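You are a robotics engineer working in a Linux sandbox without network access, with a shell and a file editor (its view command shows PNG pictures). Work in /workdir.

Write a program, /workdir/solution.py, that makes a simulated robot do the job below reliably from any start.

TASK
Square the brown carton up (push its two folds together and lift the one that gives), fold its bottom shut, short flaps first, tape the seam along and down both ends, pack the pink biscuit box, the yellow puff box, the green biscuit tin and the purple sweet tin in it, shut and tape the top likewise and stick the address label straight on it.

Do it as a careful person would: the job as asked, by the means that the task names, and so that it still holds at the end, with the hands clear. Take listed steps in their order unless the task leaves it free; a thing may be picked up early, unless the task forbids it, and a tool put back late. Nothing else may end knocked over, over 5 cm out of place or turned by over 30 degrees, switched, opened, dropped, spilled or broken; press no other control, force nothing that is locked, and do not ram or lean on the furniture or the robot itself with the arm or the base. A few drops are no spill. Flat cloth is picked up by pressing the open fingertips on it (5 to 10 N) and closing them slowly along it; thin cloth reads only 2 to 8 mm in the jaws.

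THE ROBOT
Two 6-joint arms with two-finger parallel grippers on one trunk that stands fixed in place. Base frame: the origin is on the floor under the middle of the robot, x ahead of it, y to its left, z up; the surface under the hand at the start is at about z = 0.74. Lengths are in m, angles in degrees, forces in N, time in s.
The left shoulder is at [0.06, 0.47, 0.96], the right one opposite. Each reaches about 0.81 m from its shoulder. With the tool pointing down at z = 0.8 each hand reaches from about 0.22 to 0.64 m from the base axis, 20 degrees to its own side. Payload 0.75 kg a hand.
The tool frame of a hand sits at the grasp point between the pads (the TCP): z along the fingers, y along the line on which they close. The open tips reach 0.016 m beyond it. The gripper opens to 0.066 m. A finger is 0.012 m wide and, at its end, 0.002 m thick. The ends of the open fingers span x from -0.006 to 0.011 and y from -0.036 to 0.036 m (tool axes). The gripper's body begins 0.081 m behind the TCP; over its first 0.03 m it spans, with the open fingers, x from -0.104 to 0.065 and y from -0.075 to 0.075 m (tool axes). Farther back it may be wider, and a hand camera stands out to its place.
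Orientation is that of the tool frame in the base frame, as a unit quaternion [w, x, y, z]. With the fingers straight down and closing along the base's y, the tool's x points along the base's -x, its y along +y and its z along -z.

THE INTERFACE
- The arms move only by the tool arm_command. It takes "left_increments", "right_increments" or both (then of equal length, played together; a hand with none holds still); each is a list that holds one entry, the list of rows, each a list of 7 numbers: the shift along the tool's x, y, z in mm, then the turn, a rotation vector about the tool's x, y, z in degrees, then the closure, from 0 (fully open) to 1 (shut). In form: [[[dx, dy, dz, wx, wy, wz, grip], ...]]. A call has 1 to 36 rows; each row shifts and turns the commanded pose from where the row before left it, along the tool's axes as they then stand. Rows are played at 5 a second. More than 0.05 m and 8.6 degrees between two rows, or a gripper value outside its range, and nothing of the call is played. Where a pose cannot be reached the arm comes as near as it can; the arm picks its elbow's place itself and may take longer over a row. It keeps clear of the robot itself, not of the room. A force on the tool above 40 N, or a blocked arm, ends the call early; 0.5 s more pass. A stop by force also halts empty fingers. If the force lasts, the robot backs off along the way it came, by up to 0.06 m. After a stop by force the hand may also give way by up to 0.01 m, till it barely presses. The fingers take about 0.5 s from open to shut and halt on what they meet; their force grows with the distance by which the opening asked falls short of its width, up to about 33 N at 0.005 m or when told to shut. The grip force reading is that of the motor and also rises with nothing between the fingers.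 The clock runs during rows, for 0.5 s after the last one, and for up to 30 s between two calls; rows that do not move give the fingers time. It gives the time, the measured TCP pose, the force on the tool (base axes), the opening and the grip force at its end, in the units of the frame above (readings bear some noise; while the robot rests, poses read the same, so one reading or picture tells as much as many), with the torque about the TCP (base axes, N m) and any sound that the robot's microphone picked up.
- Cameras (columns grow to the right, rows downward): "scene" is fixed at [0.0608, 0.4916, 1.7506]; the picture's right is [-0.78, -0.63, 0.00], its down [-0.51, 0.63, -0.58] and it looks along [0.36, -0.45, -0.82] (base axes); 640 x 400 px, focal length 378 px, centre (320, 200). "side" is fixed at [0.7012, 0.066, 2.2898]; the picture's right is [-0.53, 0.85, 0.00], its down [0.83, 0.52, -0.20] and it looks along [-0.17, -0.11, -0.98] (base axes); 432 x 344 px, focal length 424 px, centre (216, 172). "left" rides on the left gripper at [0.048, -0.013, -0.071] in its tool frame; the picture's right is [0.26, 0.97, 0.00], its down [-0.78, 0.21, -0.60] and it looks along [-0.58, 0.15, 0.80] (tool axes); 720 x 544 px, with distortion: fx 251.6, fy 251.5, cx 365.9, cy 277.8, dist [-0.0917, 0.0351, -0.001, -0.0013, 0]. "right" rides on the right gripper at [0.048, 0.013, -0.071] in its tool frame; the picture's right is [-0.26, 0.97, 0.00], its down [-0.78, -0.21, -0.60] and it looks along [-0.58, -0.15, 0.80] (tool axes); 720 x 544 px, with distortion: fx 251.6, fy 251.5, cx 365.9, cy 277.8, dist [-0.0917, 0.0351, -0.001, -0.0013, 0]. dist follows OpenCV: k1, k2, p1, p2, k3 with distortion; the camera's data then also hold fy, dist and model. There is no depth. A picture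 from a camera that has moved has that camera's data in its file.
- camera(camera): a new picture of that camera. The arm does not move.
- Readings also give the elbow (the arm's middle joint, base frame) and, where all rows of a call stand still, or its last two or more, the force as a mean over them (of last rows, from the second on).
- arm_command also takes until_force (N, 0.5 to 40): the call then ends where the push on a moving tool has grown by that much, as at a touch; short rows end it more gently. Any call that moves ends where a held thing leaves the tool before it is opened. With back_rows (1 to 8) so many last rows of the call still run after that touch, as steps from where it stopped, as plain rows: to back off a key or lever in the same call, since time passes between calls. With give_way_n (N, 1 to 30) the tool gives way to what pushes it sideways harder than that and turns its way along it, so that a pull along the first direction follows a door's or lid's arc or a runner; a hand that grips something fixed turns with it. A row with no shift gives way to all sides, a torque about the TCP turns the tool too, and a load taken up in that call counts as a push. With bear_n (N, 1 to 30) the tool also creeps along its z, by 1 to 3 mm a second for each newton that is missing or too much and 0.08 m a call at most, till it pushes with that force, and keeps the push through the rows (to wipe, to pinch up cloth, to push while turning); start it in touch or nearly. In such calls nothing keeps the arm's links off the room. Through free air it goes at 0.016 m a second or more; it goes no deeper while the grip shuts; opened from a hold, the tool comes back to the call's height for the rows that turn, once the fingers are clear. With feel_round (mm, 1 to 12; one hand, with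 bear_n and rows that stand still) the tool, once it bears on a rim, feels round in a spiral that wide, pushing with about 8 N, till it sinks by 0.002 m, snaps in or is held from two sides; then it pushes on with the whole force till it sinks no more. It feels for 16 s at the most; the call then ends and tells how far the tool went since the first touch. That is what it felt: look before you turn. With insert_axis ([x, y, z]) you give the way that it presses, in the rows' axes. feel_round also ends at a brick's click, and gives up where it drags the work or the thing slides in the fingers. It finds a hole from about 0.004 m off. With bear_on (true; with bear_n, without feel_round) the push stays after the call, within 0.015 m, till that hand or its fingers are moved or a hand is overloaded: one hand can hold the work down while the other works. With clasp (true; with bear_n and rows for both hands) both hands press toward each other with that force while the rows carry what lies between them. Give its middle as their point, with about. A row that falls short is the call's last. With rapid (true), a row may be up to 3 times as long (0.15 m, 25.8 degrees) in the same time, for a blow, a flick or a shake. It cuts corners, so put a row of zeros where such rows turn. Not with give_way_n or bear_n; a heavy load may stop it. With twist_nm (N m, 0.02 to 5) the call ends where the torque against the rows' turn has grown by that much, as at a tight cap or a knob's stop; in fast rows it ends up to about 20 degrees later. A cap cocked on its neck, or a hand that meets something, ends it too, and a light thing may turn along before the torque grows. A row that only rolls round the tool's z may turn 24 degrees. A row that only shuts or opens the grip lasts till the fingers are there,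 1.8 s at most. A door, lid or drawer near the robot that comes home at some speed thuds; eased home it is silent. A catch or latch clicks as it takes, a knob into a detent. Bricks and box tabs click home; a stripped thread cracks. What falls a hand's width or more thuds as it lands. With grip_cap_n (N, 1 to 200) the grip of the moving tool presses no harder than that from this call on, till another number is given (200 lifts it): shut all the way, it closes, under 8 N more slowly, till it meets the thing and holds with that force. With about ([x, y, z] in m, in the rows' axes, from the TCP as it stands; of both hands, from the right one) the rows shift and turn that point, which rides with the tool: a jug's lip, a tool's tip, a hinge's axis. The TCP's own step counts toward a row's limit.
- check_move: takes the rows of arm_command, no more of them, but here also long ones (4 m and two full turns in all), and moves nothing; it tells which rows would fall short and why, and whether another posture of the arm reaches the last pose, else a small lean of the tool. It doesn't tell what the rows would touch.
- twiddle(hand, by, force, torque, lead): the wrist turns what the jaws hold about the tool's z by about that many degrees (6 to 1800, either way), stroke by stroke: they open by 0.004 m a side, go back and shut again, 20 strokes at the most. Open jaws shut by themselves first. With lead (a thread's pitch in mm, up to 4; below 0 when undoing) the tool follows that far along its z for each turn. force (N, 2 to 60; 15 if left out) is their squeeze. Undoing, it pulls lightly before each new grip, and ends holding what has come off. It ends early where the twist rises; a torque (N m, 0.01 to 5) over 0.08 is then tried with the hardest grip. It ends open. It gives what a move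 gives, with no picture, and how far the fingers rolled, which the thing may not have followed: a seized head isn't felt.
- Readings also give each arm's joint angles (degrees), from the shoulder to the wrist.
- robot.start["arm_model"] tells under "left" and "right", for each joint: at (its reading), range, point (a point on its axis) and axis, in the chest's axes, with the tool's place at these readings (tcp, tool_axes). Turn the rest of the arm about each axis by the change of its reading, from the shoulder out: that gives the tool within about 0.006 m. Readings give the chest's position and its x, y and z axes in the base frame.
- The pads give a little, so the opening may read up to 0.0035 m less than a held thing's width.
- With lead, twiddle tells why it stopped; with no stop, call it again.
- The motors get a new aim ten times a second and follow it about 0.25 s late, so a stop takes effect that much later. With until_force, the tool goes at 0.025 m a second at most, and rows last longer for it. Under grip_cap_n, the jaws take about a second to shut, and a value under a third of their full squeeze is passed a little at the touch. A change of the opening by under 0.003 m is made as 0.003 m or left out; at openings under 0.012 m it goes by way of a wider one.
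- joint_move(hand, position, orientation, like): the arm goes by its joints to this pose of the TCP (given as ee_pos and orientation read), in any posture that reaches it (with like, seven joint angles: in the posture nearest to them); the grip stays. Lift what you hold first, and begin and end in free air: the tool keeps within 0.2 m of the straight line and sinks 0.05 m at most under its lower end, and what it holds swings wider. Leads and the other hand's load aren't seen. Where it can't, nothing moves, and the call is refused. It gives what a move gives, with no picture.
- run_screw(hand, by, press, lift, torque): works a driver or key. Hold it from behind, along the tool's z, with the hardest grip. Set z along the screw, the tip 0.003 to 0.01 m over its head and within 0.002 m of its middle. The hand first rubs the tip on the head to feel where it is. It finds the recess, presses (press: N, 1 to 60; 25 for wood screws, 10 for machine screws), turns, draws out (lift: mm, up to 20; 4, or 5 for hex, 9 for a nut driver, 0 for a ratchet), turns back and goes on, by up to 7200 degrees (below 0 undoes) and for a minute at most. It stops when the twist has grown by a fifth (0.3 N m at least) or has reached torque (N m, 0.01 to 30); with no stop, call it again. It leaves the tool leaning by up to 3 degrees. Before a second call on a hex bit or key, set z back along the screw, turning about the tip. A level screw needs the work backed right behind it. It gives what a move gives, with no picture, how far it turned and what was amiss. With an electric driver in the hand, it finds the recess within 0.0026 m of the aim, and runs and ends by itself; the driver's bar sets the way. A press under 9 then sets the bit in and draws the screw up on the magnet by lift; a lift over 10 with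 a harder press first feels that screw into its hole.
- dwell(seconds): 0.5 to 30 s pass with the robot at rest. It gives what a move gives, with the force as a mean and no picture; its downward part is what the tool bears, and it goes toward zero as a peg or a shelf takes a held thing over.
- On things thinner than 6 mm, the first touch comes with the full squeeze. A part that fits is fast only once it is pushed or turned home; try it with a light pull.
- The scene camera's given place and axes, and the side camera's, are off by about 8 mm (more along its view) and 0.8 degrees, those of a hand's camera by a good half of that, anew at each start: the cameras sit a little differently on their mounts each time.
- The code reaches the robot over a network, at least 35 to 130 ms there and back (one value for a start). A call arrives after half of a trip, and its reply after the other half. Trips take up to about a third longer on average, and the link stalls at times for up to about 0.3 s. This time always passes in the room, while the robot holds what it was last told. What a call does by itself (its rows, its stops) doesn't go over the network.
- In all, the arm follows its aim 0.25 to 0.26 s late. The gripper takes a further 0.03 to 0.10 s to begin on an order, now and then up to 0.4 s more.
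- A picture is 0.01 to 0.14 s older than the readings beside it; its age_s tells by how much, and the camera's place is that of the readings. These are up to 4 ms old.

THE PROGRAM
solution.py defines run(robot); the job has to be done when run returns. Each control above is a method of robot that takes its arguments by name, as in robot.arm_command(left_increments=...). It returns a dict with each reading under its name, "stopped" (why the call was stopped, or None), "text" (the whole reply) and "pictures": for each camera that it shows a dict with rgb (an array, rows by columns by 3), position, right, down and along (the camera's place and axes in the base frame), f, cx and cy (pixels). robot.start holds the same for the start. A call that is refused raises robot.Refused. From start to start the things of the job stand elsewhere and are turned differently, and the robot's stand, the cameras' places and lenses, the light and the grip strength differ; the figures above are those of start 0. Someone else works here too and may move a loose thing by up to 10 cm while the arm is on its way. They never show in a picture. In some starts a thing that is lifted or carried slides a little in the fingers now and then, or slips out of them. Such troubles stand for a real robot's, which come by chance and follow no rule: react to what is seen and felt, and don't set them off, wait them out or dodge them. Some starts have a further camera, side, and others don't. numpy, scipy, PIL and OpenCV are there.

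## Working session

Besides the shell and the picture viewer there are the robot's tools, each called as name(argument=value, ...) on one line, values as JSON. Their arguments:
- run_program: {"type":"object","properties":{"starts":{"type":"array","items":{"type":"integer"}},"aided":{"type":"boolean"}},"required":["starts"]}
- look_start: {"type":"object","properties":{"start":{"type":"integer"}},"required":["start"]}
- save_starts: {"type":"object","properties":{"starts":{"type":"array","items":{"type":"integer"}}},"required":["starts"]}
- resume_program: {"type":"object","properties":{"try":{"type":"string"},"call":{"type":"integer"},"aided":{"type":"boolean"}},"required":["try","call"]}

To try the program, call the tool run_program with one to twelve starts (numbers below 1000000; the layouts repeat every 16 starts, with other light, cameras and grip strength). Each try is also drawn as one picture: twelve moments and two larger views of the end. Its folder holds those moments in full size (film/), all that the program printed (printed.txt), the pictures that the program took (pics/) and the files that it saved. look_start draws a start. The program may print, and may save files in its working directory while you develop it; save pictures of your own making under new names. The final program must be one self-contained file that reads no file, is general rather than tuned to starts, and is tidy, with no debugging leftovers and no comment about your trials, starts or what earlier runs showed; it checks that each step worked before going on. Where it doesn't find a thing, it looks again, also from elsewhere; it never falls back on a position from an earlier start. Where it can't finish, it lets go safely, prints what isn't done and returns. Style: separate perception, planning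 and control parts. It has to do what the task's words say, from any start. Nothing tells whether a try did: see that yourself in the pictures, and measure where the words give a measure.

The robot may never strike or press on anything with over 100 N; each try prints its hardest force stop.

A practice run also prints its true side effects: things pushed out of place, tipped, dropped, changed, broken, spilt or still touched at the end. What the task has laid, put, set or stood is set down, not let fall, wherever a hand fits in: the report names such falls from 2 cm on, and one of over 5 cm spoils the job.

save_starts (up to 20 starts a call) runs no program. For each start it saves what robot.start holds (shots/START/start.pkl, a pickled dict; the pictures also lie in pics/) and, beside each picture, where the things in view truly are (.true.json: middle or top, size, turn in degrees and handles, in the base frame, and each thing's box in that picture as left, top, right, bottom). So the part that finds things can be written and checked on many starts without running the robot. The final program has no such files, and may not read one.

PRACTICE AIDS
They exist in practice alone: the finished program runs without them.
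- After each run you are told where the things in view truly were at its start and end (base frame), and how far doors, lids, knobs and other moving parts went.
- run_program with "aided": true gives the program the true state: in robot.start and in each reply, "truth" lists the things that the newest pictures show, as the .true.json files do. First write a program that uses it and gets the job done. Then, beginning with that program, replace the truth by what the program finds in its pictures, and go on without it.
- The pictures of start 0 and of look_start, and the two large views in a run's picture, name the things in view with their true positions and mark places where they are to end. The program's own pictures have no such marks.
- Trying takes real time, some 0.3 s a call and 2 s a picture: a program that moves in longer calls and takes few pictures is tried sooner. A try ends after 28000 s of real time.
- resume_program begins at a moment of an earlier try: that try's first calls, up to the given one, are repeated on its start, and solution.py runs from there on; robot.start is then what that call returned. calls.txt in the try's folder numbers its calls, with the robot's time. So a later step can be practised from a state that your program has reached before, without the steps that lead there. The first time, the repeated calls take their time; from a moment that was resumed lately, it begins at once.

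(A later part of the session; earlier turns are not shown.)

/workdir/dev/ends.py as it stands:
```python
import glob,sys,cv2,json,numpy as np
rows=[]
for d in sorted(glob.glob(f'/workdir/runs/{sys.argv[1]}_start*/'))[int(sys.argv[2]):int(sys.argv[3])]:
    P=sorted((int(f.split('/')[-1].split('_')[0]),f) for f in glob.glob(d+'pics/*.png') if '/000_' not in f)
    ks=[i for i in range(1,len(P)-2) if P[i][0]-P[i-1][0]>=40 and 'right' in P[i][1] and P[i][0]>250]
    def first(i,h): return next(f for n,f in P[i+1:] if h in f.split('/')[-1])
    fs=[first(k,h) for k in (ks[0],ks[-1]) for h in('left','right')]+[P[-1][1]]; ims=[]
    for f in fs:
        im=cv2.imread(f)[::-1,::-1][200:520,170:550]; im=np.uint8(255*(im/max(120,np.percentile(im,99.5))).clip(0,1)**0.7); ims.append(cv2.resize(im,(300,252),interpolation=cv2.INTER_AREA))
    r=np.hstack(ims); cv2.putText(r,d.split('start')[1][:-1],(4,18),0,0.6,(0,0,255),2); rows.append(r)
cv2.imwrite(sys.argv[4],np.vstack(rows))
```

run_program(starts=[340,341,342,343,344,345,346,347,348,349])

```text
start 340: the program ran to its end; ended at 923 s after 565 calls; force stops 0; side effects: none; picture: runs/154_start340/film.png
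truly, at the start (base frame, m): pink biscuit box middle [0.5, 0.385, 0.766], turned 125.0 degrees; brown carton inside top [0.463, 0.067, 0.818], turned -128.0 degrees; yellow puff box middle [0.422, 0.329, 0.766], turned 125.0 degrees; green biscuit tin middle [0.438, 0.473, 0.766], turned 125.0 degrees; purple sweet tin middle [0.359, 0.417, 0.766], turned 125.0 degrees; address label middle [0.663, -0.33, 0.815], turned -89.0 degrees; brown carton back bottom flap middle [0.337, -0.025, 0.751], turned to 0.0 degrees (shut 90.0, open 0.0); brown carton right bottom flap middle [0.318, -0.055, 0.744], turned to -0.0 degrees (shut 90.0, open 0.0); brown carton back wall middle [0.405, -0.078, 0.751], turned to 178.0 degrees (shut 90.0, open 0.0); order board middle [0.435, 0.394, 0.744], turned 125.0 degrees; brown carton front bottom flap middle [0.428, 0.094, 0.742], turned to 0.0 degrees (shut 90.0, open 0.0); brown carton left bottom flap middle [0.453, 0.119, 0.748], turned to 0.0 degrees (shut 90.0, open 0.0); brown carton back top flap middle [0.473, -0.13, 0.751], turned to 0.0 degrees (shut 90.0, open 0.0); brown carton left wall middle [0.518, 0.069, 0.748], turned to 2.0 degrees (shut 90.0, open 0.0); brown carton front top flap middle [0.565, -0.012, 0.742], turned to 0.0 degrees (shut 90.0, open 0.0); brown carton left top flap middle [0.583, 0.018, 0.748], turned to 0.0 degrees (shut 90.0, open 0.0)
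truly, at the end (base frame, m): brown carton middle [0.453, 0.019, 0.79], turned -39.0 degrees; pink biscuit box middle [0.428, -0.012, 0.765], turned 141.0 degrees; brown carton inside top [0.404, -0.04, 0.748], turned -39.0 degrees; yellow puff box middle [0.384, -0.067, 0.765], turned 139.0 degrees; green biscuit tin middle [0.427, -0.018, 0.802], turned 173.0 degrees; purple sweet tin middle [0.388, -0.065, 0.802], turned 175.0 degrees; address label middle [0.389, -0.061, 0.84], turned 51.0 degrees; blue tape gun middle [0.466, -0.419, 0.769], turned 10.0 degrees; order board middle [0.435, 0.394, 0.744], turned 125.0 degrees; brown carton right top flap middle [0.463, -0.09, 0.83], turned to 96.0 degrees (shut 90.0, open 0.0); brown carton back top flap middle [0.384, -0.073, 0.838], turned to 90.5 degrees (shut 90.0, open 0.0); brown carton back wall middle [0.36, -0.103, 0.79], turned to 92.0 degrees (shut 90.0, open 0.0); brown carton right wall middle [0.493, -0.113, 0.79], turned to 88.0 degrees (shut 90.0, open 0.0); label feeder middle [0.689, -0.329, 0.777], turned -89.0 degrees; brown carton front top flap middle [0.429, -0.01, 0.838], turned to 90.5 degrees (shut 90.0, open 0.0); brown carton back bottom flap middle [0.384, -0.073, 0.742], turned to 90.0 degrees (shut 90.0, open 0.0)
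truly, parts that move: brown carton back bottom flap turns from 90 (shut) to 0 (open) degrees: 0 at the start, 0 to 90.5 on the way, 90 at the end; brown carton right bottom flap turns from 90 (shut) to 0 (open) degrees: -0 at the start, -0.9 to 168 on the way, 90 at the end; brown carton back wall turns from 90 (shut) to 0 (open) degrees: 178 at the start, 45 to 178 on the way, 92 at the end; brown carton front bottom flap turns from 90 (shut) to 0 (open) degrees: 0 at the start, 0 to 90.5 on the way, 90 at the end; brown carton left bottom flap turns from 90 (shut) to 0 (open) degrees: 0 at the start, -0.1 to 163.8 on the way, 89.7 at the end; brown carton back top flap turns from 90 (shut) to 0 (open) degrees: 0 at the start, -73.6 to 90.5 on the way, 90.5 at the end; brown carton left wall turns from 90 (shut) to 0 (open) degrees: 2 at the start, 2 to 135 on the way, 88 at the end; brown carton front top flap turns from 90 (shut) to 0 (open) degrees: 0 at the start, -69.2 to 90.6 on the way, 90.5 at the end
The carton is packed, taped and labelled.

start 341: the program ran to its end; ended at 948 s after 569 calls; force stops 0; side effects: none; picture: runs/154_start341/film.png
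truly, at the start (base frame, m): brown carton middle [0.361, 0.01, 0.742], turned -92.0 degrees; pink biscuit box middle [0.347, 0.359, 0.766], turned -81.0 degrees; brown carton inside top [0.319, 0.011, 0.818], turned -92.0 degrees; yellow puff box middle [0.442, 0.374, 0.766], turned -81.0 degrees; green biscuit tin middle [0.364, 0.252, 0.766], turned -81.0 degrees; purple sweet tin middle [0.459, 0.267, 0.766], turned -81.0 degrees; address label middle [0.57, -0.331, 0.815], turned -89.0 degrees; brown carton left wall middle [0.362, 0.045, 0.748], turned to 2.0 degrees (shut 90.0, open 0.0); brown carton left bottom flap middle [0.28, 0.048, 0.748], turned to 0.0 degrees (shut 90.0, open 0.0); brown carton front bottom flap middle [0.274, 0.013, 0.742], turned to 0.0 degrees (shut 90.0, open 0.0); brown carton left top flap middle [0.444, 0.042, 0.748], turned to 0.0 degrees (shut 90.0, open 0.0); brown carton front top flap middle [0.447, 0.007, 0.742], turned to 0.0 degrees (shut 90.0, open 0.0); brown carton back wall middle [0.355, -0.14, 0.751], turned to 178.0 degrees (shut 90.0, open 0.0); brown carton back bottom flap middle [0.269, -0.137, 0.751], turned to 0.0 degrees (shut 90.0, open 0.0); brown carton back top flap middle [0.441, -0.143, 0.751], turned to 0.0 degrees (shut 90.0, open 0.0); order board middle [0.402, 0.322, 0.744], turned -81.0 degrees
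truly, at the end (base frame, m): brown carton middle [0.449, 0.019, 0.79], turned -40.0 degrees; pink biscuit box middle [0.425, -0.014, 0.765], turned -39.0 degrees; brown carton inside top [0.4, -0.04, 0.748], turned -40.0 degrees; yellow puff box middle [0.38, -0.068, 0.765], turned -39.0 degrees; green biscuit tin middle [0.426, -0.019, 0.802], turned -31.0 degrees; purple sweet tin middle [0.382, -0.067, 0.802], turned -31.0 degrees; address label middle [0.385, -0.064, 0.84], turned 51.0 degrees; blue tape gun middle [0.359, -0.375, 0.769], turned 9.0 degrees; order board middle [0.402, 0.322, 0.744], turned -81.0 degrees; label feeder middle [0.596, -0.331, 0.777], turned -89.0 degrees; brown carton right top flap middle [0.458, -0.09, 0.829], turned to 97.6 degrees (shut 90.0, open 0.0); brown carton back top flap middle [0.38, -0.074, 0.838], turned to 90.5 degrees (shut 90.0, open 0.0); brown carton back wall middle [0.356, -0.103, 0.79], turned to 92.5 degrees (shut 90.0, open 0.0); brown carton right wall middle [0.488, -0.113, 0.79], turned to 87.5 degrees (shut 90.0, open 0.0); brown carton front top flap middle [0.424, -0.01, 0.838], turned to 90.4 degrees (shut 90.0, open 0.0); brown carton back bottom flap middle [0.38, -0.074, 0.742], turned to 90.0 degrees (shut 90.0, open 0.0)
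truly, parts that move: brown carton left wall turns from 90 (shut) to 0 (open) degrees: 2 at the start, 2 to 135 on the way, 87.5 at the end; brown carton left bottom flap turns from 90 (shut) to 0 (open) degrees: 0 at the start, 0 to 164.7 on the way, 89.7 at the end; brown carton front bottom flap turns from 90 (shut) to 0 (open) degrees: 0 at the start, 0 to 90.5 on the way, 90 at the end; brown carton left top flap turns from 90 (shut) to 0 (open) degrees: 0 at the start, 0 to 161.9 on the way, 95.2 at the end; brown carton front top flap turns from 90 (shut) to 0 (open) degrees: 0 at the start, -68.4 to 90.5 on the way, 90.4 at the end; brown carton back wall turns from 90 (shut) to 0 (open) degrees: 178 at the start, 45 to 178 on the way, 92.5 at the end; brown carton back bottom flap turns from 90 (shut) to 0 (open) degrees: 0 at the start, 0 to 90.5 on the way, 90 at the end; brown carton back top flap turns from 90 (shut) to 0 (open) degrees: 0 at the start, -67.3 to 90.5 on the way, 90.5 at the end
The carton is packed, taped and labelled.

start 342: the program ran to its end; ended at 1374 s after 850 calls; force stops 0; side effects: none; picture: runs/154_start342/film.png
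truly, at the start (base frame, m): brown carton middle [0.471, 0.01, 0.742], turned -116.0 degrees; pink biscuit box middle [0.491, 0.281, 0.766], turned 33.0 degrees; brown carton inside top [0.433, 0.028, 0.818], turned -116.0 degrees; yellow puff box middle [0.439, 0.361, 0.766], turned 33.0 degrees; green biscuit tin middle [0.582, 0.34, 0.766], turned 33.0 degrees; purple sweet tin middle [0.529, 0.42, 0.766], turned 33.0 degrees; address label middle [0.673, -0.36, 0.815], turned -92.0 degrees; brown carton back bottom flap middle [0.327, -0.086, 0.751], turned to 0.0 degrees (shut 90.0, open 0.0); order board middle [0.503, 0.346, 0.744], turned 33.0 degrees; brown carton right bottom flap middle [0.315, -0.12, 0.744], turned to -0.0 degrees (shut 90.0, open 0.0); brown carton back wall middle [0.404, -0.125, 0.751], turned to 178.0 degrees (shut 90.0, open 0.0); brown carton left bottom flap middle [0.412, 0.078, 0.748], turned to 0.0 degrees (shut 90.0, open 0.0); brown carton right wall middle [0.389, -0.156, 0.744], turned to 2.0 degrees (shut 90.0, open 0.0); brown carton front bottom flap middle [0.393, 0.048, 0.742], turned to 0.0 degrees (shut 90.0, open 0.0); brown carton back top flap middle [0.482, -0.163, 0.751], turned to 0.0 degrees (shut 90.0, open 0.0); brown carton left wall middle [0.486, 0.041, 0.748], turned to 2.0 degrees (shut 90.0, open 0.0)
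truly, at the end (base frame, m): brown carton middle [0.455, 0.01, 0.79], turned -39.0 degrees; pink biscuit box middle [0.434, -0.022, 0.765], turned 141.0 degrees; brown carton inside top [0.406, -0.049, 0.748], turned -39.0 degrees; yellow puff box middle [0.387, -0.076, 0.765], turned 141.0 degrees; green biscuit tin middle [0.43, -0.029, 0.802], turned 82.0 degrees; purple sweet tin middle [0.389, -0.077, 0.802], turned 84.0 degrees; address label middle [0.389, -0.071, 0.84], turned 51.0 degrees; blue tape gun middle [0.487, -0.371, 0.769], turned 10.0 degrees; order board middle [0.503, 0.346, 0.744], turned 33.0 degrees; brown carton right top flap middle [0.465, -0.1, 0.83], turned to 95.9 degrees (shut 90.0, open 0.0); brown carton back top flap middle [0.386, -0.083, 0.838], turned to 90.4 degrees (shut 90.0, open 0.0); brown carton back wall middle [0.362, -0.113, 0.79], turned to 92.4 degrees (shut 90.0, open 0.0); brown carton right wall middle [0.495, -0.123, 0.79], turned to 87.6 degrees (shut 90.0, open 0.0); brown carton front top flap middle [0.431, -0.02, 0.838], turned to 90.4 degrees (shut 90.0, open 0.0); brown carton back bottom flap middle [0.386, -0.083, 0.742], turned to 90.0 degrees (shut 90.0, open 0.0); label feeder middle [0.699, -0.361, 0.777], turned -92.0 degrees
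truly, parts that move: brown carton back bottom flap turns from 90 (shut) to 0 (open) degrees: 0 at the start, -1.4 to 90.5 on the way, 90 at the end; brown carton right bottom flap turns from 90 (shut) to 0 (open) degrees: -0 at the start, -0.3 to 163.7 on the way, 89.7 at the end; brown carton back wall turns from 90 (shut) to 0 (open) degrees: 178 at the start, 45 to 178 on the way, 92.4 at the end; brown carton left bottom flap turns from 90 (shut) to 0 (open) degrees: 0 at the start, -0.1 to 162.8 on the way, 89.7 at the end; brown carton right wall turns from 90 (shut) to 0 (open) degrees: 2 at the start, 2 to 135 on the way, 87.6 at the end; brown carton front bottom flap turns from 90 (shut) to 0 (open) degrees: 0 at the start, -1.5 to 90.5 on the way, 90 at the end; brown carton back top flap turns from 90 (shut) to 0 (open) degrees: 0 at the start, -73.1 to 90.5 on the way, 90.4 at the end; brown carton left wall turns from 90 (shut) to 0 (open) degrees: 2 at the start, 2 to 135 on the way, 87.6 at the end
Trouble in trying to tape the bottom: the tape does not cover the seam and both ends
Trouble in trying to tape the top: the tape does not cover the seam and both ends
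Trouble in trying to tape the top: the tape gun does not sit straight in the fingers
The carton is packed, taped and labelled.

start 343: the program ran to its end; ended at 1100 s after 682 calls; force stops 0; side effects: none; picture: runs/154_start343/film.png
truly, at the start (base frame, m): brown carton middle [0.311, 0.059, 0.742], turned -63.0 degrees; pink biscuit box middle [0.456, 0.376, 0.766], turned 152.0 degrees; brown carton inside top [0.274, 0.04, 0.818], turned -63.0 degrees; yellow puff box middle [0.412, 0.291, 0.766], turned 152.0 degrees; green biscuit tin middle [0.361, 0.426, 0.766], turned 152.0 degrees; purple sweet tin middle [0.316, 0.341, 0.766], turned 152.0 degrees; address label middle [0.569, -0.416, 0.815], turned -97.0 degrees; brown carton left bottom flap middle [0.222, 0.052, 0.748], turned to 0.0 degrees (shut 90.0, open 0.0); brown carton left wall middle [0.295, 0.09, 0.748], turned to 2.0 degrees (shut 90.0, open 0.0); brown carton front bottom flap middle [0.235, 0.019, 0.742], turned to 0.0 degrees (shut 90.0, open 0.0); brown carton back wall middle [0.38, -0.074, 0.751], turned to 178.0 degrees (shut 90.0, open 0.0); brown carton back bottom flap middle [0.304, -0.114, 0.751], turned to 0.0 degrees (shut 90.0, open 0.0); order board middle [0.394, 0.355, 0.744], turned 152.0 degrees; brown carton left top flap middle [0.368, 0.128, 0.748], turned to 0.0 degrees (shut 90.0, open 0.0); brown carton front top flap middle [0.388, 0.099, 0.742], turned to 0.0 degrees (shut 90.0, open 0.0); brown carton back top flap middle [0.457, -0.034, 0.751], turned to 0.0 degrees (shut 90.0, open 0.0)
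truly, at the end (base frame, m): brown carton middle [0.446, 0.023, 0.79], turned -38.0 degrees; pink biscuit box middle [0.421, -0.009, 0.765], turned 142.0 degrees; yellow puff box middle [0.38, -0.065, 0.765], turned 141.0 degrees; green biscuit tin middle [0.424, -0.015, 0.802], turned -154.0 degrees; purple sweet tin middle [0.386, -0.065, 0.802], turned -155.0 degrees; address label middle [0.389, -0.059, 0.84], turned 52.0 degrees; blue tape gun middle [0.373, -0.393, 0.769], turned 5.0 degrees; order board middle [0.394, 0.355, 0.744], turned 152.0 degrees; label feeder middle [0.595, -0.419, 0.777], turned -97.0 degrees; brown carton right top flap middle [0.458, -0.086, 0.831], turned to 94.3 degrees (shut 90.0, open 0.0); brown carton back top flap middle [0.38, -0.072, 0.838], turned to 90.4 degrees (shut 90.0, open 0.0); brown carton back wall middle [0.356, -0.102, 0.79], turned to 92.4 degrees (shut 90.0, open 0.0); brown carton right wall middle [0.489, -0.109, 0.79], turned to 87.6 degrees (shut 90.0, open 0.0); brown carton front top flap middle [0.423, -0.007, 0.838], turned to 90.4 degrees (shut 90.0, open 0.0); brown carton back bottom flap middle [0.38, -0.072, 0.742], turned to 90.0 degrees (shut 90.0, open 0.0); brown carton left top flap middle [0.344, 0.007, 0.831], turned to 95.0 degrees (shut 90.0, open 0.0)
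truly, parts that move: brown carton left bottom flap turns from 90 (shut) to 0 (open) degrees: 0 at the start, -0.3 to 163.3 on the way, 89.7 at the end; brown carton left wall turns from 90 (shut) to 0 (open) degrees: 2 at the start, 2 to 135 on the way, 87.6 at the end; brown carton front bottom flap turns from 90 (shut) to 0 (open) degrees: 0 at the start, 0 to 90.4 on the way, 90 at the end; brown carton back wall turns from 90 (shut) to 0 (open) degrees: 178 at the start, 45 to 178 on the way, 92.4 at the end; brown carton back bottom flap turns from 90 (shut) to 0 (open) degrees: 0 at the start, 0 to 90.5 on the way, 90 at the end; brown carton left top flap turns from 90 (shut) to 0 (open) degrees: 0 at the start, 0 to 167.7 on the way, 95 at the end; brown carton front top flap turns from 90 (shut) to 0 (open) degrees: 0 at the start, -65.2 to 90.4 on the way, 90.4 at the end; brown carton back top flap turns from 90 (shut) to 0 (open) degrees: 0 at the start, -68.1 to 90.4 on the way, 90.4 at the end
Trouble in trying to square the carton up: the folds are not between the fingers
Trouble in trying to pack the green biscuit tin: stopped in row 5 (left hand): the held thing left the tool; the commanded pose is now the measured one
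Trouble in trying to tape the top: stopped in row 23 (right hand): the held thing left the tool; the commanded pose is now the measured one
The carton is packed, taped and labelled.

start 344: the program ran to its end; ended at 958 s after 568 calls; force stops 0; side effects: none; picture: runs/154_start344/film.png
truly, at the start (base frame, m): brown carton middle [0.342, 0.026, 0.742], turned -60.0 degrees; pink biscuit box middle [0.287, 0.351, 0.766], turned 0.0 degrees; brown carton inside top [0.305, 0.005, 0.818], turned -60.0 degrees; yellow puff box middle [0.288, 0.447, 0.766], turned 0.0 degrees; green biscuit tin middle [0.395, 0.351, 0.766], turned 0.0 degrees; purple sweet tin middle [0.396, 0.447, 0.766], turned 0.0 degrees; address label middle [0.559, -0.341, 0.815], turned -89.0 degrees; brown carton left bottom flap middle [0.253, 0.015, 0.748], turned to 0.0 degrees (shut 90.0, open 0.0); brown carton left wall middle [0.324, 0.057, 0.748], turned to 2.0 degrees (shut 90.0, open 0.0); brown carton front bottom flap middle [0.267, -0.017, 0.742], turned to 0.0 degrees (shut 90.0, open 0.0); brown carton left top flap middle [0.396, 0.098, 0.748], turned to 0.0 degrees (shut 90.0, open 0.0); brown carton front top flap middle [0.417, 0.07, 0.742], turned to 0.0 degrees (shut 90.0, open 0.0); brown carton back bottom flap middle [0.343, -0.147, 0.751], turned to 0.0 degrees (shut 90.0, open 0.0); order board middle [0.332, 0.399, 0.744], turned 0.0 degrees; brown carton back wall middle [0.417, -0.103, 0.751], turned to 178.0 degrees (shut 90.0, open 0.0); brown carton back top flap middle [0.492, -0.06, 0.751], turned to 0.0 degrees (shut 90.0, open 0.0)
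truly, at the end (base frame, m): brown carton middle [0.445, 0.015, 0.79], turned -41.0 degrees; pink biscuit box middle [0.423, -0.015, 0.765], turned -42.0 degrees; brown carton inside top [0.395, -0.043, 0.748], turned -41.0 degrees; yellow puff box middle [0.373, -0.069, 0.765], turned -41.0 degrees; green biscuit tin middle [0.42, -0.022, 0.802], turned 48.0 degrees; purple sweet tin middle [0.378, -0.069, 0.802], turned 48.0 degrees; address label middle [0.376, -0.066, 0.84], turned 52.0 degrees; blue tape gun middle [0.363, -0.377, 0.769], turned 8.0 degrees; order board middle [0.332, 0.399, 0.744], turned 0.0 degrees; label feeder middle [0.585, -0.341, 0.777], turned -89.0 degrees; brown carton right top flap middle [0.453, -0.094, 0.83], turned to 96.0 degrees (shut 90.0, open 0.0); brown carton back top flap middle [0.375, -0.076, 0.838], turned to 90.4 degrees (shut 90.0, open 0.0); brown carton back wall middle [0.35, -0.105, 0.79], turned to 92.5 degrees (shut 90.0, open 0.0); brown carton right wall middle [0.482, -0.118, 0.79], turned to 87.5 degrees (shut 90.0, open 0.0); brown carton front top flap middle [0.42, -0.014, 0.838], turned to 90.4 degrees (shut 90.0, open 0.0); brown carton back bottom flap middle [0.375, -0.076, 0.742], turned to 90.0 degrees (shut 90.0, open 0.0)
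truly, parts that move: brown carton left bottom flap turns from 90 (shut) to 0 (open) degrees: 0 at the start, 0 to 165.8 on the way, 89.7 at the end; brown carton left wall turns from 90 (shut) to 0 (open) degrees: 2 at the start, 2 to 135 on the way, 87.5 at the end; brown carton front bottom flap turns from 90 (shut) to 0 (open) degrees: 0 at the start, 0 to 90.5 on the way, 90 at the end; brown carton left top flap turns from 90 (shut) to 0 (open) degrees: 0 at the start, 0 to 162.3 on the way, 94.5 at the end; brown carton front top flap turns from 90 (shut) to 0 (open) degrees: 0 at the start, -65.8 to 90.4 on the way, 90.4 at the end; brown carton back bottom flap turns from 90 (shut) to 0 (open) degrees: 0 at the start, 0 to 90.5 on the way, 90 at the end; brown carton back wall turns from 90 (shut) to 0 (open) degrees: 178 at the start, 45 to 178 on the way, 92.5 at the end; brown carton back top flap turns from 90 (shut) to 0 (open) degrees: 0 at the start, -72.8 to 90.5 on the way, 90.4 at the end
The carton is packed, taped and labelled.

start 345: the program ran to its end; ended at 948 s after 568 calls; force stops 0; side effects: none; picture: runs/154_start345/film.png
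truly, at the start (base frame, m): pink biscuit box middle [0.434, 0.437, 0.766], turned 173.0 degrees; brown carton inside top [0.363, 0.129, 0.818], turned -117.0 degrees; yellow puff box middle [0.423, 0.342, 0.766], turned 173.0 degrees; green biscuit tin middle [0.327, 0.449, 0.766], turned 173.0 degrees; purple sweet tin middle [0.316, 0.354, 0.766], turned 173.0 degrees; address label middle [0.565, -0.326, 0.815], turned -85.0 degrees; brown carton back bottom flap middle [0.256, 0.015, 0.751], turned to 0.0 degrees (shut 90.0, open 0.0); brown carton back wall middle [0.333, -0.024, 0.751], turned to 178.0 degrees (shut 90.0, open 0.0); brown carton back top flap middle [0.41, -0.063, 0.751], turned to 0.0 degrees (shut 90.0, open 0.0); brown carton front bottom flap middle [0.324, 0.149, 0.742], turned to 0.0 degrees (shut 90.0, open 0.0); brown carton left bottom flap middle [0.343, 0.178, 0.748], turned to 0.0 degrees (shut 90.0, open 0.0); brown carton left wall middle [0.417, 0.141, 0.748], turned to 2.0 degrees (shut 90.0, open 0.0); brown carton front top flap middle [0.478, 0.071, 0.742], turned to 0.0 degrees (shut 90.0, open 0.0); brown carton left top flap middle [0.49, 0.104, 0.748], turned to 0.0 degrees (shut 90.0, open 0.0); order board middle [0.384, 0.394, 0.744], turned 173.0 degrees; blue tape gun middle [0.36, -0.37, 0.769], turned 10.0 degrees
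truly, at the end (base frame, m): brown carton middle [0.447, 0.021, 0.79], turned -40.0 degrees; pink biscuit box middle [0.424, -0.013, 0.765], turned 141.0 degrees; yellow puff box middle [0.377, -0.065, 0.765], turned 141.0 degrees; green biscuit tin middle [0.425, -0.015, 0.802], turned -136.0 degrees; purple sweet tin middle [0.383, -0.064, 0.802], turned -137.0 degrees; address label middle [0.379, -0.059, 0.84], turned 50.0 degrees; blue tape gun middle [0.356, -0.382, 0.769], turned 10.0 degrees; order board middle [0.384, 0.394, 0.744], turned 173.0 degrees; label feeder middle [0.591, -0.323, 0.777], turned -85.0 degrees; brown carton right top flap middle [0.455, -0.088, 0.831], turned to 94.4 degrees (shut 90.0, open 0.0); brown carton back top flap middle [0.378, -0.072, 0.838], turned to 90.4 degrees (shut 90.0, open 0.0); brown carton back wall middle [0.353, -0.101, 0.79], turned to 92.5 degrees (shut 90.0, open 0.0); brown carton right wall middle [0.486, -0.112, 0.79], turned to 87.5 degrees (shut 90.0, open 0.0); brown carton front top flap middle [0.422, -0.008, 0.838], turned to 90.4 degrees (shut 90.0, open 0.0); brown carton back bottom flap middle [0.378, -0.072, 0.742], turned to 90.0 degrees (shut 90.0, open 0.0); brown carton left top flap middle [0.344, 0.009, 0.831], turned to 94.5 degrees (shut 90.0, open 0.0)
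truly, parts that move: brown carton back bottom flap turns from 90 (shut) to 0 (open) degrees: 0 at the start, 0 to 90.5 on the way, 90 at the end; brown carton back wall turns from 90 (shut) to 0 (open) degrees: 178 at the start, 45 to 178 on the way, 92.5 at the end; brown carton back top flap turns from 90 (shut) to 0 (open) degrees: 0 at the start, -73 to 90.4 on the way, 90.4 at the end; brown carton front bottom flap turns from 90 (shut) to 0 (open) degrees: 0 at the start, 0 to 90.5 on the way, 90 at the end; brown carton left bottom flap turns from 90 (shut) to 0 (open) degrees: 0 at the start, 0 to 163.5 on the way, 89.7 at the end; brown carton left wall turns from 90 (shut) to 0 (open) degrees: 2 at the start, 2 to 135 on the way, 87.5 at the end; brown carton front top flap turns from 90 (shut) to 0 (open) degrees: 0 at the start, -68.9 to 90.4 on the way, 90.4 at the end; brown carton left top flap turns from 90 (shut) to 0 (open) degrees: 0 at the start, 0 to 164.5 on the way, 94.5 at the end
The carton is packed, taped and labelled.

start 346: the program ran to its end; ended at 909 s after 573 calls; force stops 0; side effects: none; picture: runs/154_start346/film.png
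truly, at the start (base frame, m): brown carton middle [0.45, 0.045, 0.742], turned -90.0 degrees; pink biscuit box middle [0.356, 0.342, 0.766], turned -11.0 degrees; brown carton inside top [0.407, 0.045, 0.818], turned -90.0 degrees; yellow puff box middle [0.374, 0.436, 0.766], turned -11.0 degrees; green biscuit tin middle [0.462, 0.322, 0.766], turned -11.0 degrees; purple sweet tin middle [0.48, 0.416, 0.766], turned -11.0 degrees; address label middle [0.654, -0.345, 0.815], turned -90.0 degrees; brown carton back bottom flap middle [0.363, -0.105, 0.751], turned to 0.0 degrees (shut 90.0, open 0.0); brown carton front bottom flap middle [0.363, 0.045, 0.742], turned to 0.0 degrees (shut 90.0, open 0.0); order board middle [0.409, 0.381, 0.744], turned -11.0 degrees; brown carton left bottom flap middle [0.367, 0.08, 0.748], turned to 0.0 degrees (shut 90.0, open 0.0); brown carton back wall middle [0.449, -0.105, 0.751], turned to 178.0 degrees (shut 90.0, open 0.0); brown carton left wall middle [0.45, 0.08, 0.748], turned to 2.0 degrees (shut 90.0, open 0.0); brown carton right wall middle [0.449, -0.14, 0.744], turned to 2.0 degrees (shut 90.0, open 0.0); brown carton back top flap middle [0.536, -0.105, 0.751], turned to 0.0 degrees (shut 90.0, open 0.0); brown carton left top flap middle [0.532, 0.08, 0.748], turned to 0.0 degrees (shut 90.0, open 0.0)
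truly, at the end (base frame, m): brown carton middle [0.455, 0.024, 0.79], turned -41.0 degrees; pink biscuit box middle [0.432, -0.009, 0.765], turned -40.0 degrees; brown carton inside top [0.405, -0.034, 0.748], turned -41.0 degrees; yellow puff box middle [0.386, -0.062, 0.765], turned -40.0 degrees; green biscuit tin middle [0.433, -0.013, 0.802], turned 39.0 degrees; purple sweet tin middle [0.391, -0.062, 0.802], turned 39.0 degrees; address label middle [0.388, -0.059, 0.84], turned 49.0 degrees; blue tape gun middle [0.459, -0.373, 0.769], turned 10.0 degrees; order board middle [0.409, 0.381, 0.744], turned -11.0 degrees; brown carton right top flap middle [0.462, -0.086, 0.831], turned to 95.4 degrees (shut 90.0, open 0.0); brown carton back top flap middle [0.384, -0.067, 0.838], turned to 90.4 degrees (shut 90.0, open 0.0); brown carton back wall middle [0.359, -0.096, 0.79], turned to 92.4 degrees (shut 90.0, open 0.0); brown carton right wall middle [0.492, -0.11, 0.79], turned to 87.6 degrees (shut 90.0, open 0.0); label feeder middle [0.68, -0.345, 0.777], turned -90.0 degrees; brown carton front top flap middle [0.43, -0.005, 0.838], turned to 90.3 degrees (shut 90.0, open 0.0); brown carton left top flap middle [0.352, 0.013, 0.831], turned to 95.4 degrees (shut 90.0, open 0.0)
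truly, parts that move: brown carton back bottom flap turns from 90 (shut) to 0 (open) degrees: 0 at the start, 0 to 90.5 on the way, 90 at the end; brown carton front bottom flap turns from 90 (shut) to 0 (open) degrees: 0 at the start, 0 to 90.5 on the way, 90 at the end; brown carton left bottom flap turns from 90 (shut) to 0 (open) degrees: 0 at the start, 0 to 165.1 on the way, 89.7 at the end; brown carton back wall turns from 90 (shut) to 0 (open) degrees: 178 at the start, 45 to 178 on the way, 92.4 at the end; brown carton left wall turns from 90 (shut) to 0 (open) degrees: 2 at the start, 2 to 135 on the way, 87.6 at the end; brown carton right wall turns from 90 (shut) to 0 (open) degrees: 2 at the start, 2 to 135 on the way, 87.6 at the end; brown carton back top flap turns from 90 (shut) to 0 (open) degrees: 0 at the start, -71.8 to 90.5 on the way, 90.4 at the end; brown carton left top flap turns from 90 (shut) to 0 (open) degrees: 0 at the start, 0 to 163.1 on the way, 95.4 at the end
The carton is packed, taped and labelled.

start 347: the program ran to its end; ended at 980 s after 574 calls; force stops 0; side effects: none; picture: runs/154_start347/film.png
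truly, at the start (base frame, m): brown carton middle [0.397, -0.092, 0.742], turned -82.0 degrees; pink biscuit box middle [0.44, 0.286, 0.766], turned 80.0 degrees; brown carton inside top [0.355, -0.098, 0.818], turned -82.0 degrees; yellow puff box middle [0.346, 0.304, 0.766], turned 80.0 degrees; green biscuit tin middle [0.46, 0.393, 0.766], turned 80.0 degrees; purple sweet tin middle [0.365, 0.41, 0.766], turned 80.0 degrees; address label middle [0.575, -0.397, 0.815], turned -90.0 degrees; order board middle [0.401, 0.339, 0.744], turned 80.0 degrees; brown carton left bottom flap middle [0.311, -0.069, 0.748], turned to 0.0 degrees (shut 90.0, open 0.0); brown carton front bottom flap middle [0.311, -0.104, 0.742], turned to 0.0 degrees (shut 90.0, open 0.0); brown carton left wall middle [0.392, -0.058, 0.748], turned to 2.0 degrees (shut 90.0, open 0.0); brown carton back bottom flap middle [0.332, -0.253, 0.751], turned to 0.0 degrees (shut 90.0, open 0.0); brown carton left top flap middle [0.474, -0.046, 0.748], turned to 0.0 degrees (shut 90.0, open 0.0); brown carton front top flap middle [0.482, -0.081, 0.742], turned to 0.0 degrees (shut 90.0, open 0.0); brown carton back wall middle [0.417, -0.241, 0.751], turned to 178.0 degrees (shut 90.0, open 0.0); brown carton right bottom flap middle [0.34, -0.287, 0.744], turned to -0.0 degrees (shut 90.0, open 0.0)
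truly, at the end (base frame, m): brown carton middle [0.45, 0.023, 0.79], turned -38.0 degrees; pink biscuit box middle [0.428, -0.011, 0.765], turned 141.0 degrees; brown carton inside top [0.402, -0.038, 0.748], turned -38.0 degrees; yellow puff box middle [0.384, -0.065, 0.765], turned 142.0 degrees; green biscuit tin middle [0.427, -0.02, 0.802], turned 131.0 degrees; purple sweet tin middle [0.387, -0.065, 0.802], turned 131.0 degrees; address label middle [0.389, -0.059, 0.84], turned 52.0 degrees; order board middle [0.401, 0.339, 0.744], turned 80.0 degrees; blue tape gun middle [0.361, -0.47, 0.769], turned 10.0 degrees; label feeder middle [0.601, -0.397, 0.777], turned -90.0 degrees; brown carton right top flap middle [0.462, -0.087, 0.83], turned to 96.5 degrees (shut 90.0, open 0.0); brown carton back top flap middle [0.383, -0.072, 0.838], turned to 90.4 degrees (shut 90.0, open 0.0); brown carton back wall middle [0.359, -0.102, 0.79], turned to 92.5 degrees (shut 90.0, open 0.0); brown carton right wall middle [0.492, -0.109, 0.79], turned to 87.5 degrees (shut 90.0, open 0.0); brown carton front top flap middle [0.426, -0.007, 0.838], turned to 90.4 degrees (shut 90.0, open 0.0); brown carton back bottom flap middle [0.383, -0.072, 0.742], turned to 90.0 degrees (shut 90.0, open 0.0)
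truly, parts that move: brown carton left bottom flap turns from 90 (shut) to 0 (open) degrees: 0 at the start, -0.1 to 172 on the way, 89.7 at the end; brown carton front bottom flap turns from 90 (shut) to 0 (open) degrees: 0 at the start, -1.6 to 90.5 on the way, 90 at the end; brown carton left wall turns from 90 (shut) to 0 (open) degrees: 2 at the start, 2 to 135 on the way, 87.5 at the end; brown carton back bottom flap turns from 90 (shut) to 0 (open) degrees: 0 at the start, -1.3 to 90.6 on the way, 90 at the end; brown carton left top flap turns from 90 (shut) to 0 (open) degrees: 0 at the start, 0 to 168.2 on the way, 96.6 at the end; brown carton front top flap turns from 90 (shut) to 0 (open) degrees: 0 at the start, -65.9 to 90.5 on the way, 90.4 at the end; brown carton back wall turns from 90 (shut) to 0 (open) degrees: 178 at the start, 45 to 178 on the way, 92.5 at the end; brown carton right bottom flap turns from 90 (shut) to 0 (open) degrees: -0 at the start, -0.4 to 168.7 on the way, 89.7 at the end
The carton is packed, taped and labelled.

start 348: the program ran to its end; ended at 671 s after 451 calls; force stops 0; side effects: none; picture: runs/154_start348/film.png
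truly, at the start (base frame, m): brown carton middle [0.423, -0.004, 0.742], turned -90.0 degrees; pink biscuit box middle [0.319, 0.374, 0.766], turned -38.0 degrees; brown carton inside top [0.381, -0.004, 0.818], turned -90.0 degrees; yellow puff box middle [0.378, 0.449, 0.766], turned -38.0 degrees; green biscuit tin middle [0.403, 0.307, 0.766], turned -38.0 degrees; purple sweet tin middle [0.463, 0.382, 0.766], turned -38.0 degrees; address label middle [0.619, -0.403, 0.815], turned -93.0 degrees; order board middle [0.384, 0.383, 0.744], turned -38.0 degrees; brown carton front bottom flap middle [0.336, -0.004, 0.742], turned to 0.0 degrees (shut 90.0, open 0.0); brown carton left bottom flap middle [0.34, 0.031, 0.748], turned to 0.0 degrees (shut 90.0, open 0.0); brown carton left wall middle [0.423, 0.031, 0.748], turned to 2.0 degrees (shut 90.0, open 0.0); brown carton back bottom flap middle [0.336, -0.154, 0.751], turned to 0.0 degrees (shut 90.0, open 0.0); brown carton back wall middle [0.422, -0.154, 0.751], turned to 178.0 degrees (shut 90.0, open 0.0); brown carton left top flap middle [0.505, 0.031, 0.748], turned to 0.0 degrees (shut 90.0, open 0.0); brown carton front top flap middle [0.509, -0.004, 0.742], turned to 0.0 degrees (shut 90.0, open 0.0); brown carton back top flap middle [0.509, -0.154, 0.751], turned to 0.0 degrees (shut 90.0, open 0.0)
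truly, at the end (base frame, m): brown carton middle [0.332, -0.077, 0.864], turned -32.0 degrees; pink biscuit box middle [0.319, 0.374, 0.766], turned -38.0 degrees; brown carton inside top [0.373, -0.013, 0.906], turned -32.0 degrees; yellow puff box middle [0.378, 0.449, 0.766], turned -38.0 degrees; green biscuit tin middle [0.403, 0.307, 0.766], turned -38.0 degrees; purple sweet tin middle [0.463, 0.382, 0.766], turned -38.0 degrees; address label middle [0.619, -0.403, 0.815], turned -93.0 degrees; blue tape gun middle [0.492, -0.329, 0.789], turned -115.0 degrees; order board middle [0.384, 0.383, 0.744], turned -38.0 degrees; brown carton front bottom flap middle [0.349, -0.052, 0.935], turned to 53.3 degrees (shut 90.0, open 0.0); brown carton right bottom flap middle [0.44, -0.053, 0.903], turned to 98.5 degrees (shut 90.0, open 0.0); brown carton right wall middle [0.471, -0.074, 0.864], turned to 87.4 degrees (shut 90.0, open 0.0); brown carton back bottom flap middle [0.404, 0.023, 0.935], turned to 53.3 degrees (shut 90.0, open 0.0); brown carton back wall middle [0.42, 0.049, 0.864], turned to 92.6 degrees (shut 90.0, open 0.0); label feeder middle [0.645, -0.405, 0.777], turned -93.0 degrees; brown carton left bottom flap middle [0.313, 0.024, 0.904], turned to 96.3 degrees (shut 90.0, open 0.0)
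truly, parts that move: brown carton front bottom flap turns from 90 (shut) to 0 (open) degrees: 0 at the start, -0.1 to 90.5 on the way, 53.3 at the end; brown carton left bottom flap turns from 90 (shut) to 0 (open) degrees: 0 at the start, 0 to 168.1 on the way, 96.3 at the end; brown carton left wall turns from 90 (shut) to 0 (open) degrees: 2 at the start, 2 to 135 on the way, 87.4 at the end; brown carton back bottom flap turns from 90 (shut) to 0 (open) degrees: 0 at the start, 0 to 90.5 on the way, 53.3 at the end; brown carton back wall turns from 90 (shut) to 0 (open) degrees: 178 at the start, 45 to 178 on the way, 92.6 at the end; brown carton left top flap turns from 90 (shut) to 0 (open) degrees: 0 at the start, 0 to 0 on the way, 0 at the end; brown carton front top flap turns from 90 (shut) to 0 (open) degrees: 0 at the start, -0.9 to 0.6 on the way, 0.6 at the end; brown carton back top flap turns from 90 (shut) to 0 (open) degrees: 0 at the start, 0 to 1.6 on the way, 0.5 at the end
Trouble in trying to tape the bottom: the roller is not on top of the carton
Trouble in trying to tape the bottom: the tape gun is not seen
Trouble in trying to tape the bottom: the tape gun is not seen
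Trouble in trying to tape the bottom: the tape gun is not seen
Not done: tape the bottom; set the carton straight; turn it over; open its flaps wide; pack the pink biscuit box; pack the yellow puff box; pack the green biscuit tin; pack the purple sweet tin; fold the short flaps of the top; fold the long flaps of the top; tape the top; stick the label on; take the hands away

start 349: the program ran to its end; ended at 919 s after 569 calls; force stops 0; side effects: none; picture: runs/154_start349/film.png
truly, at the start (base frame, m): brown carton middle [0.436, -0.028, 0.742], turned -121.0 degrees; pink biscuit box middle [0.422, 0.458, 0.766], turned -158.0 degrees; brown carton inside top [0.4, -0.007, 0.818], turned -121.0 degrees; yellow puff box middle [0.458, 0.369, 0.766], turned -158.0 degrees; green biscuit tin middle [0.322, 0.417, 0.766], turned -158.0 degrees; purple sweet tin middle [0.358, 0.328, 0.766], turned -158.0 degrees; address label middle [0.619, -0.408, 0.815], turned -88.0 degrees; brown carton back bottom flap middle [0.286, -0.113, 0.751], turned to 0.0 degrees (shut 90.0, open 0.0); brown carton front bottom flap middle [0.362, 0.016, 0.742], turned to 0.0 degrees (shut 90.0, open 0.0); brown carton left bottom flap middle [0.383, 0.044, 0.748], turned to 0.0 degrees (shut 90.0, open 0.0); order board middle [0.399, 0.397, 0.744], turned -158.0 degrees; brown carton back wall middle [0.36, -0.157, 0.751], turned to 178.0 degrees (shut 90.0, open 0.0); brown carton left wall middle [0.454, 0.002, 0.748], turned to 2.0 degrees (shut 90.0, open 0.0); brown carton back top flap middle [0.435, -0.201, 0.751], turned to 0.0 degrees (shut 90.0, open 0.0); brown carton front top flap middle [0.511, -0.072, 0.742], turned to 0.0 degrees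 (shut 90.0, open 0.0); brown carton left top flap middle [0.525, -0.04, 0.748], turned to 0.0 degrees (shut 90.0, open 0.0)
truly, at the end (base frame, m): brown carton middle [0.448, 0.024, 0.79], turned -40.0 degrees; pink biscuit box middle [0.424, -0.009, 0.765], turned -41.0 degrees; brown carton inside top [0.399, -0.035, 0.748], turned -40.0 degrees; yellow puff box middle [0.379, -0.063, 0.765], turned -40.0 degrees; green biscuit tin middle [0.425, -0.016, 0.802], turned -107.0 degrees; purple sweet tin middle [0.384, -0.063, 0.802], turned -107.0 degrees; address label middle [0.384, -0.062, 0.84], turned 50.0 degrees; blue tape gun middle [0.412, -0.416, 0.769], turned 10.0 degrees; order board middle [0.399, 0.397, 0.744], turned -158.0 degrees; brown carton right top flap middle [0.458, -0.086, 0.83], turned to 96.9 degrees (shut 90.0, open 0.0); brown carton back top flap middle [0.38, -0.069, 0.838], turned to 90.4 degrees (shut 90.0, open 0.0); brown carton back wall middle [0.355, -0.098, 0.79], turned to 92.5 degrees (shut 90.0, open 0.0); brown carton right wall middle [0.488, -0.109, 0.79], turned to 87.5 degrees (shut 90.0, open 0.0); label feeder middle [0.645, -0.407, 0.777], turned -88.0 degrees; brown carton front top flap middle [0.424, -0.005, 0.838], turned to 90.4 degrees (shut 90.0, open 0.0); brown carton left top flap middle [0.346, 0.011, 0.83], turned to 96.8 degrees (shut 90.0, open 0.0)
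truly, parts that move: brown carton back bottom flap turns from 90 (shut) to 0 (open) degrees: 0 at the start, -1.1 to 90.6 on the way, 90 at the end; brown carton front bottom flap turns from 90 (shut) to 0 (open) degrees: 0 at the start, -1.5 to 90.5 on the way, 90 at the end; brown carton left bottom flap turns from 90 (shut) to 0 (open) degrees: 0 at the start, -0.7 to 166.6 on the way, 89.7 at the end; brown carton back wall turns from 90 (shut) to 0 (open) degrees: 178 at the start, 45 to 178 on the way, 92.5 at the end; brown carton left wall turns from 90 (shut) to 0 (open) degrees: 2 at the start, 2 to 135 on the way, 87.5 at the end; brown carton back top flap turns from 90 (shut) to 0 (open) degrees: 0 at the start, -67.1 to 90.5 on the way, 90.4 at the end; brown carton front top flap turns from 90 (shut) to 0 (open) degrees: 0 at the start, -56.4 to 90.5 on the way, 90.4 at the end; brown carton left top flap turns from 90 (shut) to 0 (open) degrees: 0 at the start, 0 to 168.3 on the way, 96.8 at the end
The carton is packed, taped and labelled.
```

```bash
cd /workdir/dev; cmp ../solution.py final_154.py && echo same; python3 ends.py 154 0 5 /workdir/v/a.png; python3 ends.py 154 5 10 /workdir/v/b.png; ls /workdir/runs/154_start348 /workdir/runs/154_start348/film; ls /workdir/runs/154_start348/pics | wc -l
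```

```text
same
/workdir/runs/154_start348:
calls.txt
film
film.png
pics
printed.txt
solution.py

/workdir/runs/154_start348/film:
00_0s.png
01_23s.png
02_60s.png
03_87s.png
04_111s.png
05_168s.png
06_209s.png
07_291s.png
08_367s.png
09_454s.png
10_628s.png
11_671s.png
216Traceback (most recent call last):
  File "/workdir/dev/ends.py", line 7, in <module>
    fs=[first(k,h) for k in (ks[0],ks[-1]) for h in('left','right')]+[P[-1][1]]; ims=[]
                             ~~^^^
IndexError: list index out of range
```

View /workdir/runs/154_start348/film.png

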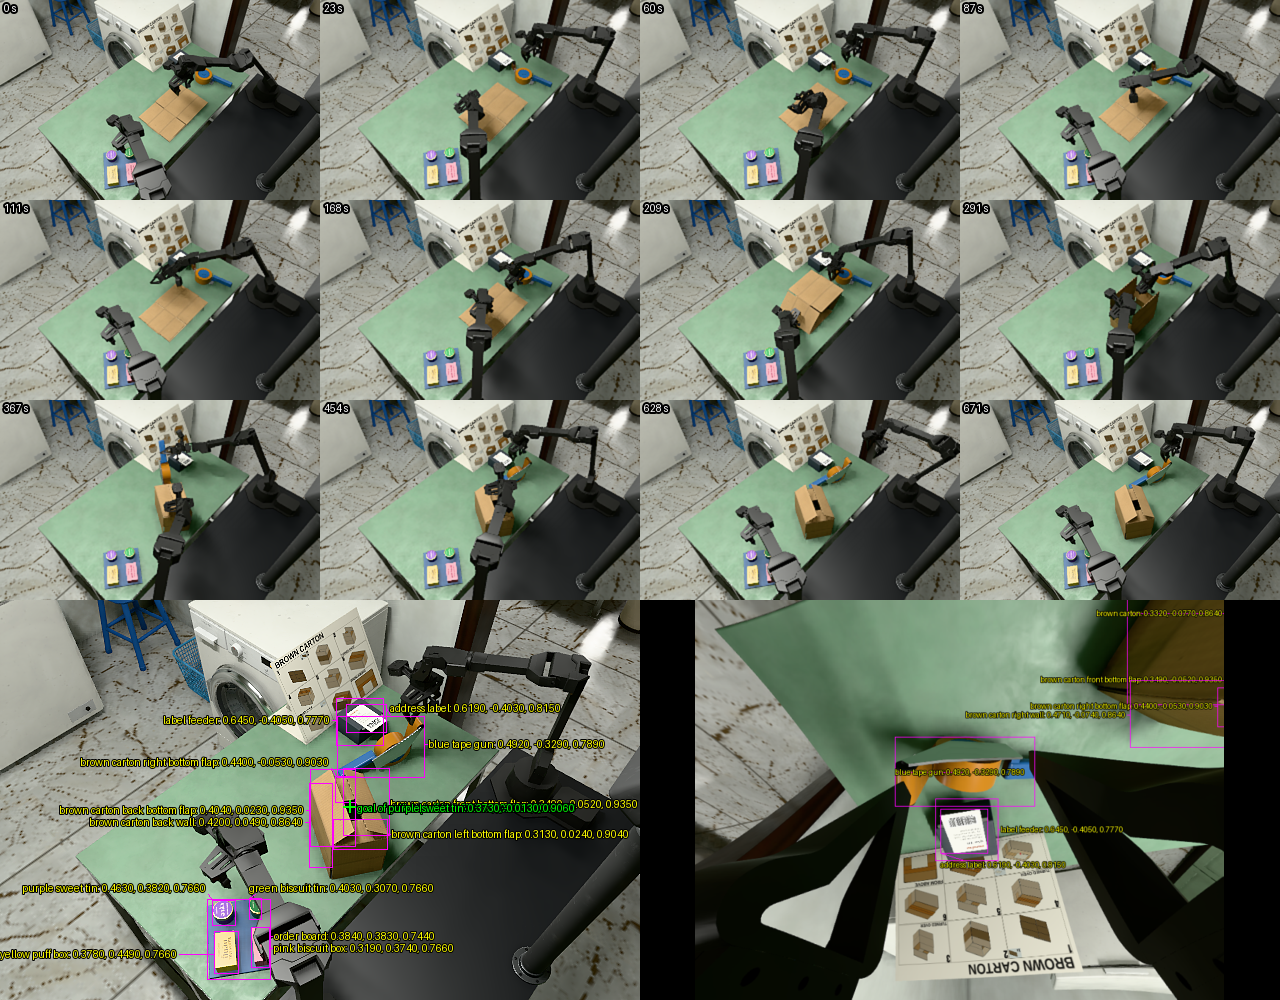

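```bash
cd /workdir/dev; cat ends.py; python3 ends.py 154 5 8 /workdir/v/b.png; python3 ends.py 154 9 10 /workdir/v/c.png; sed -n 255,330p /workdir/runs/154_start348/calls.txt | cut -c1-120; ls /workdir/runs/154_start348/pics | grep png | sort -n | tr '\n' ' '
```

```text
import glob,sys,cv2,json,numpy as np
rows=[]
for d in sorted(glob.glob(f'/workdir/runs/{sys.argv[1]}_start*/'))[int(sys.argv[2]):int(sys.argv[3])]:
    P=sorted((int(f.split('/')[-1].split('_')[0]),f) for f in glob.glob(d+'pics/*.png') if '/000_' not in f)
    ks=[i for i in range(1,len(P)-2) if P[i][0]-P[i-1][0]>=40 and 'right' in P[i][1] and P[i][0]>250]
    def first(i,h): return next(f for n,f in P[i+1:] if h in f.split('/')[-1])
    fs=[first(k,h) for k in (ks[0],ks[-1]) for h in('left','right')]+[P[-1][1]]; ims=[]
    for f in fs:
        im=cv2.imread(f)[::-1,::-1][200:520,170:550]; im=np.uint8(255*(im/max(120,np.percentile(im,99.5))).clip(0,1)**0.7); ims.append(cv2.resize(im,(300,252),interpolation=cv2.INTER_AREA))
    r=np.hstack(ims); cv2.putText(r,d.split('start')[1][:-1],(4,18),0,0.6,(0,0,255),2); rows.append(r)
cv2.imwrite(sys.argv[4],np.vstack(rows))
255 350.0 s camera
256 352.0 s arm_command
257 353.7 s arm_command
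258 355.5 s arm_command
259 360.8 s arm_command
260 362.8 s arm_command
261 365.2 s arm_command
262 367.1 s arm_command
263 368.1 s arm_command
264 369.1 s arm_command
265 370.0 s arm_command
266 371.8 s arm_command
267 372.9 s arm_command
268 378.1 s arm_command
269 380.5 s arm_command
270 381.6 s arm_command
271 383.2 s arm_command
272 384.3 s arm_command
273 385.3 s arm_command
274 386.4 s arm_command
275 387.8 s arm_command
276 388.7 s arm_command
277 389.9 s arm_command
278 391.2 s arm_command
279 394.2 s arm_command
280 396.0 s arm_command
281 398.3 s arm_command
282 399.1 s joint_move
283 404.4 s arm_command
284 405.2 s arm_command
285 405.2 s camera
286 408.2 s arm_command
287 409.1 s arm_command
288 409.1 s camera
289 413.0 s arm_command
290 413.8 s arm_command
291 413.8 s camera
292 418.4 s arm_command
293 419.2 s arm_command
294 419.2 s camera
295 423.0 s arm_command
296 423.7 s arm_command
297 423.8 s camera
298 426.1 s arm_command
299 426.9 s arm_command
300 426.9 s camera
301 430.7 s arm_command
302 431.4 s arm_command
303 431.5 s camera
304 434.8 s arm_command
305 435.6 s arm_command
306 435.6 s camera
307 439.8 s arm_command
308 440.6 s arm_command
309 440.6 s camera
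310 445.3 s arm_command
311 446.0 s arm_command
312 446.1 s camera
313 449.0 s arm_command
314 449.8 s arm_command
315 449.8 s camera
316 452.8 s arm_command
317 453.5 s arm_command
318 453.6 s camera
319 456.5 s arm_command
320 457.2 s arm_command
321 457.3 s camera
322 461.0 s arm_command
323 461.7 s arm_command
324 461.8 s camera
325 466.6 s arm_command
326 467.3 s arm_command
327 467.4 s camera
328 470.3 s arm_command
329 471.4 s arm_command
330 472.5 s arm_command
000_left.png 000_right.png 000_scene.png 000_side.png 006_left.png 009_left.png 013_left.png 016_left.png 020_left.png 023_left.png 027_left.png 030_left.png 034_left.png 038_left.png 042_left.png 048_left.png 051_left.png 055_left.png 058_left.png 062_left.png 067_right.png 071_right.png 074_right.png 078_right.png 082_right.png 085_right.png 089_right.png 092_right.png 096_right.png 100_right.png 105_right.png 108_right.png 112_right.png 115_right.png 119_right.png 122_right.png 128_left.png 131_left.png 135_left.png 139_right.png 142_left.png 143_right.png 159_left.png 160_right.png 190_left.png 191_right.png 219_left.png 220_right.png 231_left.png 232_right.png 236_left.png 237_right.png 257_left.png 258_right.png 261_left.png 262_right.png 273_left.png 274_right.png 277_left.png 278_right.png 284_right.png 287_right.png 292_right.png 324_right.png 328_right.png 331_right.png 334_right.png 337_right.png 340_right.png 344_right.png 347_right.png 350_right.png 353_right.png 356_right.png 360_right.png 363_right.png 366_right.png 369_right.png 390_right.png 393_right.png 396_right.png 399_right.png 402_right.png 405_right.png 409_right.png 412_right.png 415_right.png 418_right.png 421_right.png 424_right.png 428_right.png 431_right.png 434_right.png 446_right.png 450_right.png 453_right.png 456_right.png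 459_right.png 462_right.png 465_right.png 468_right.png 472_right.png 475_right.png 478_right.png 481_right.png 484_right.png 487_right.png 490_right.png 
```

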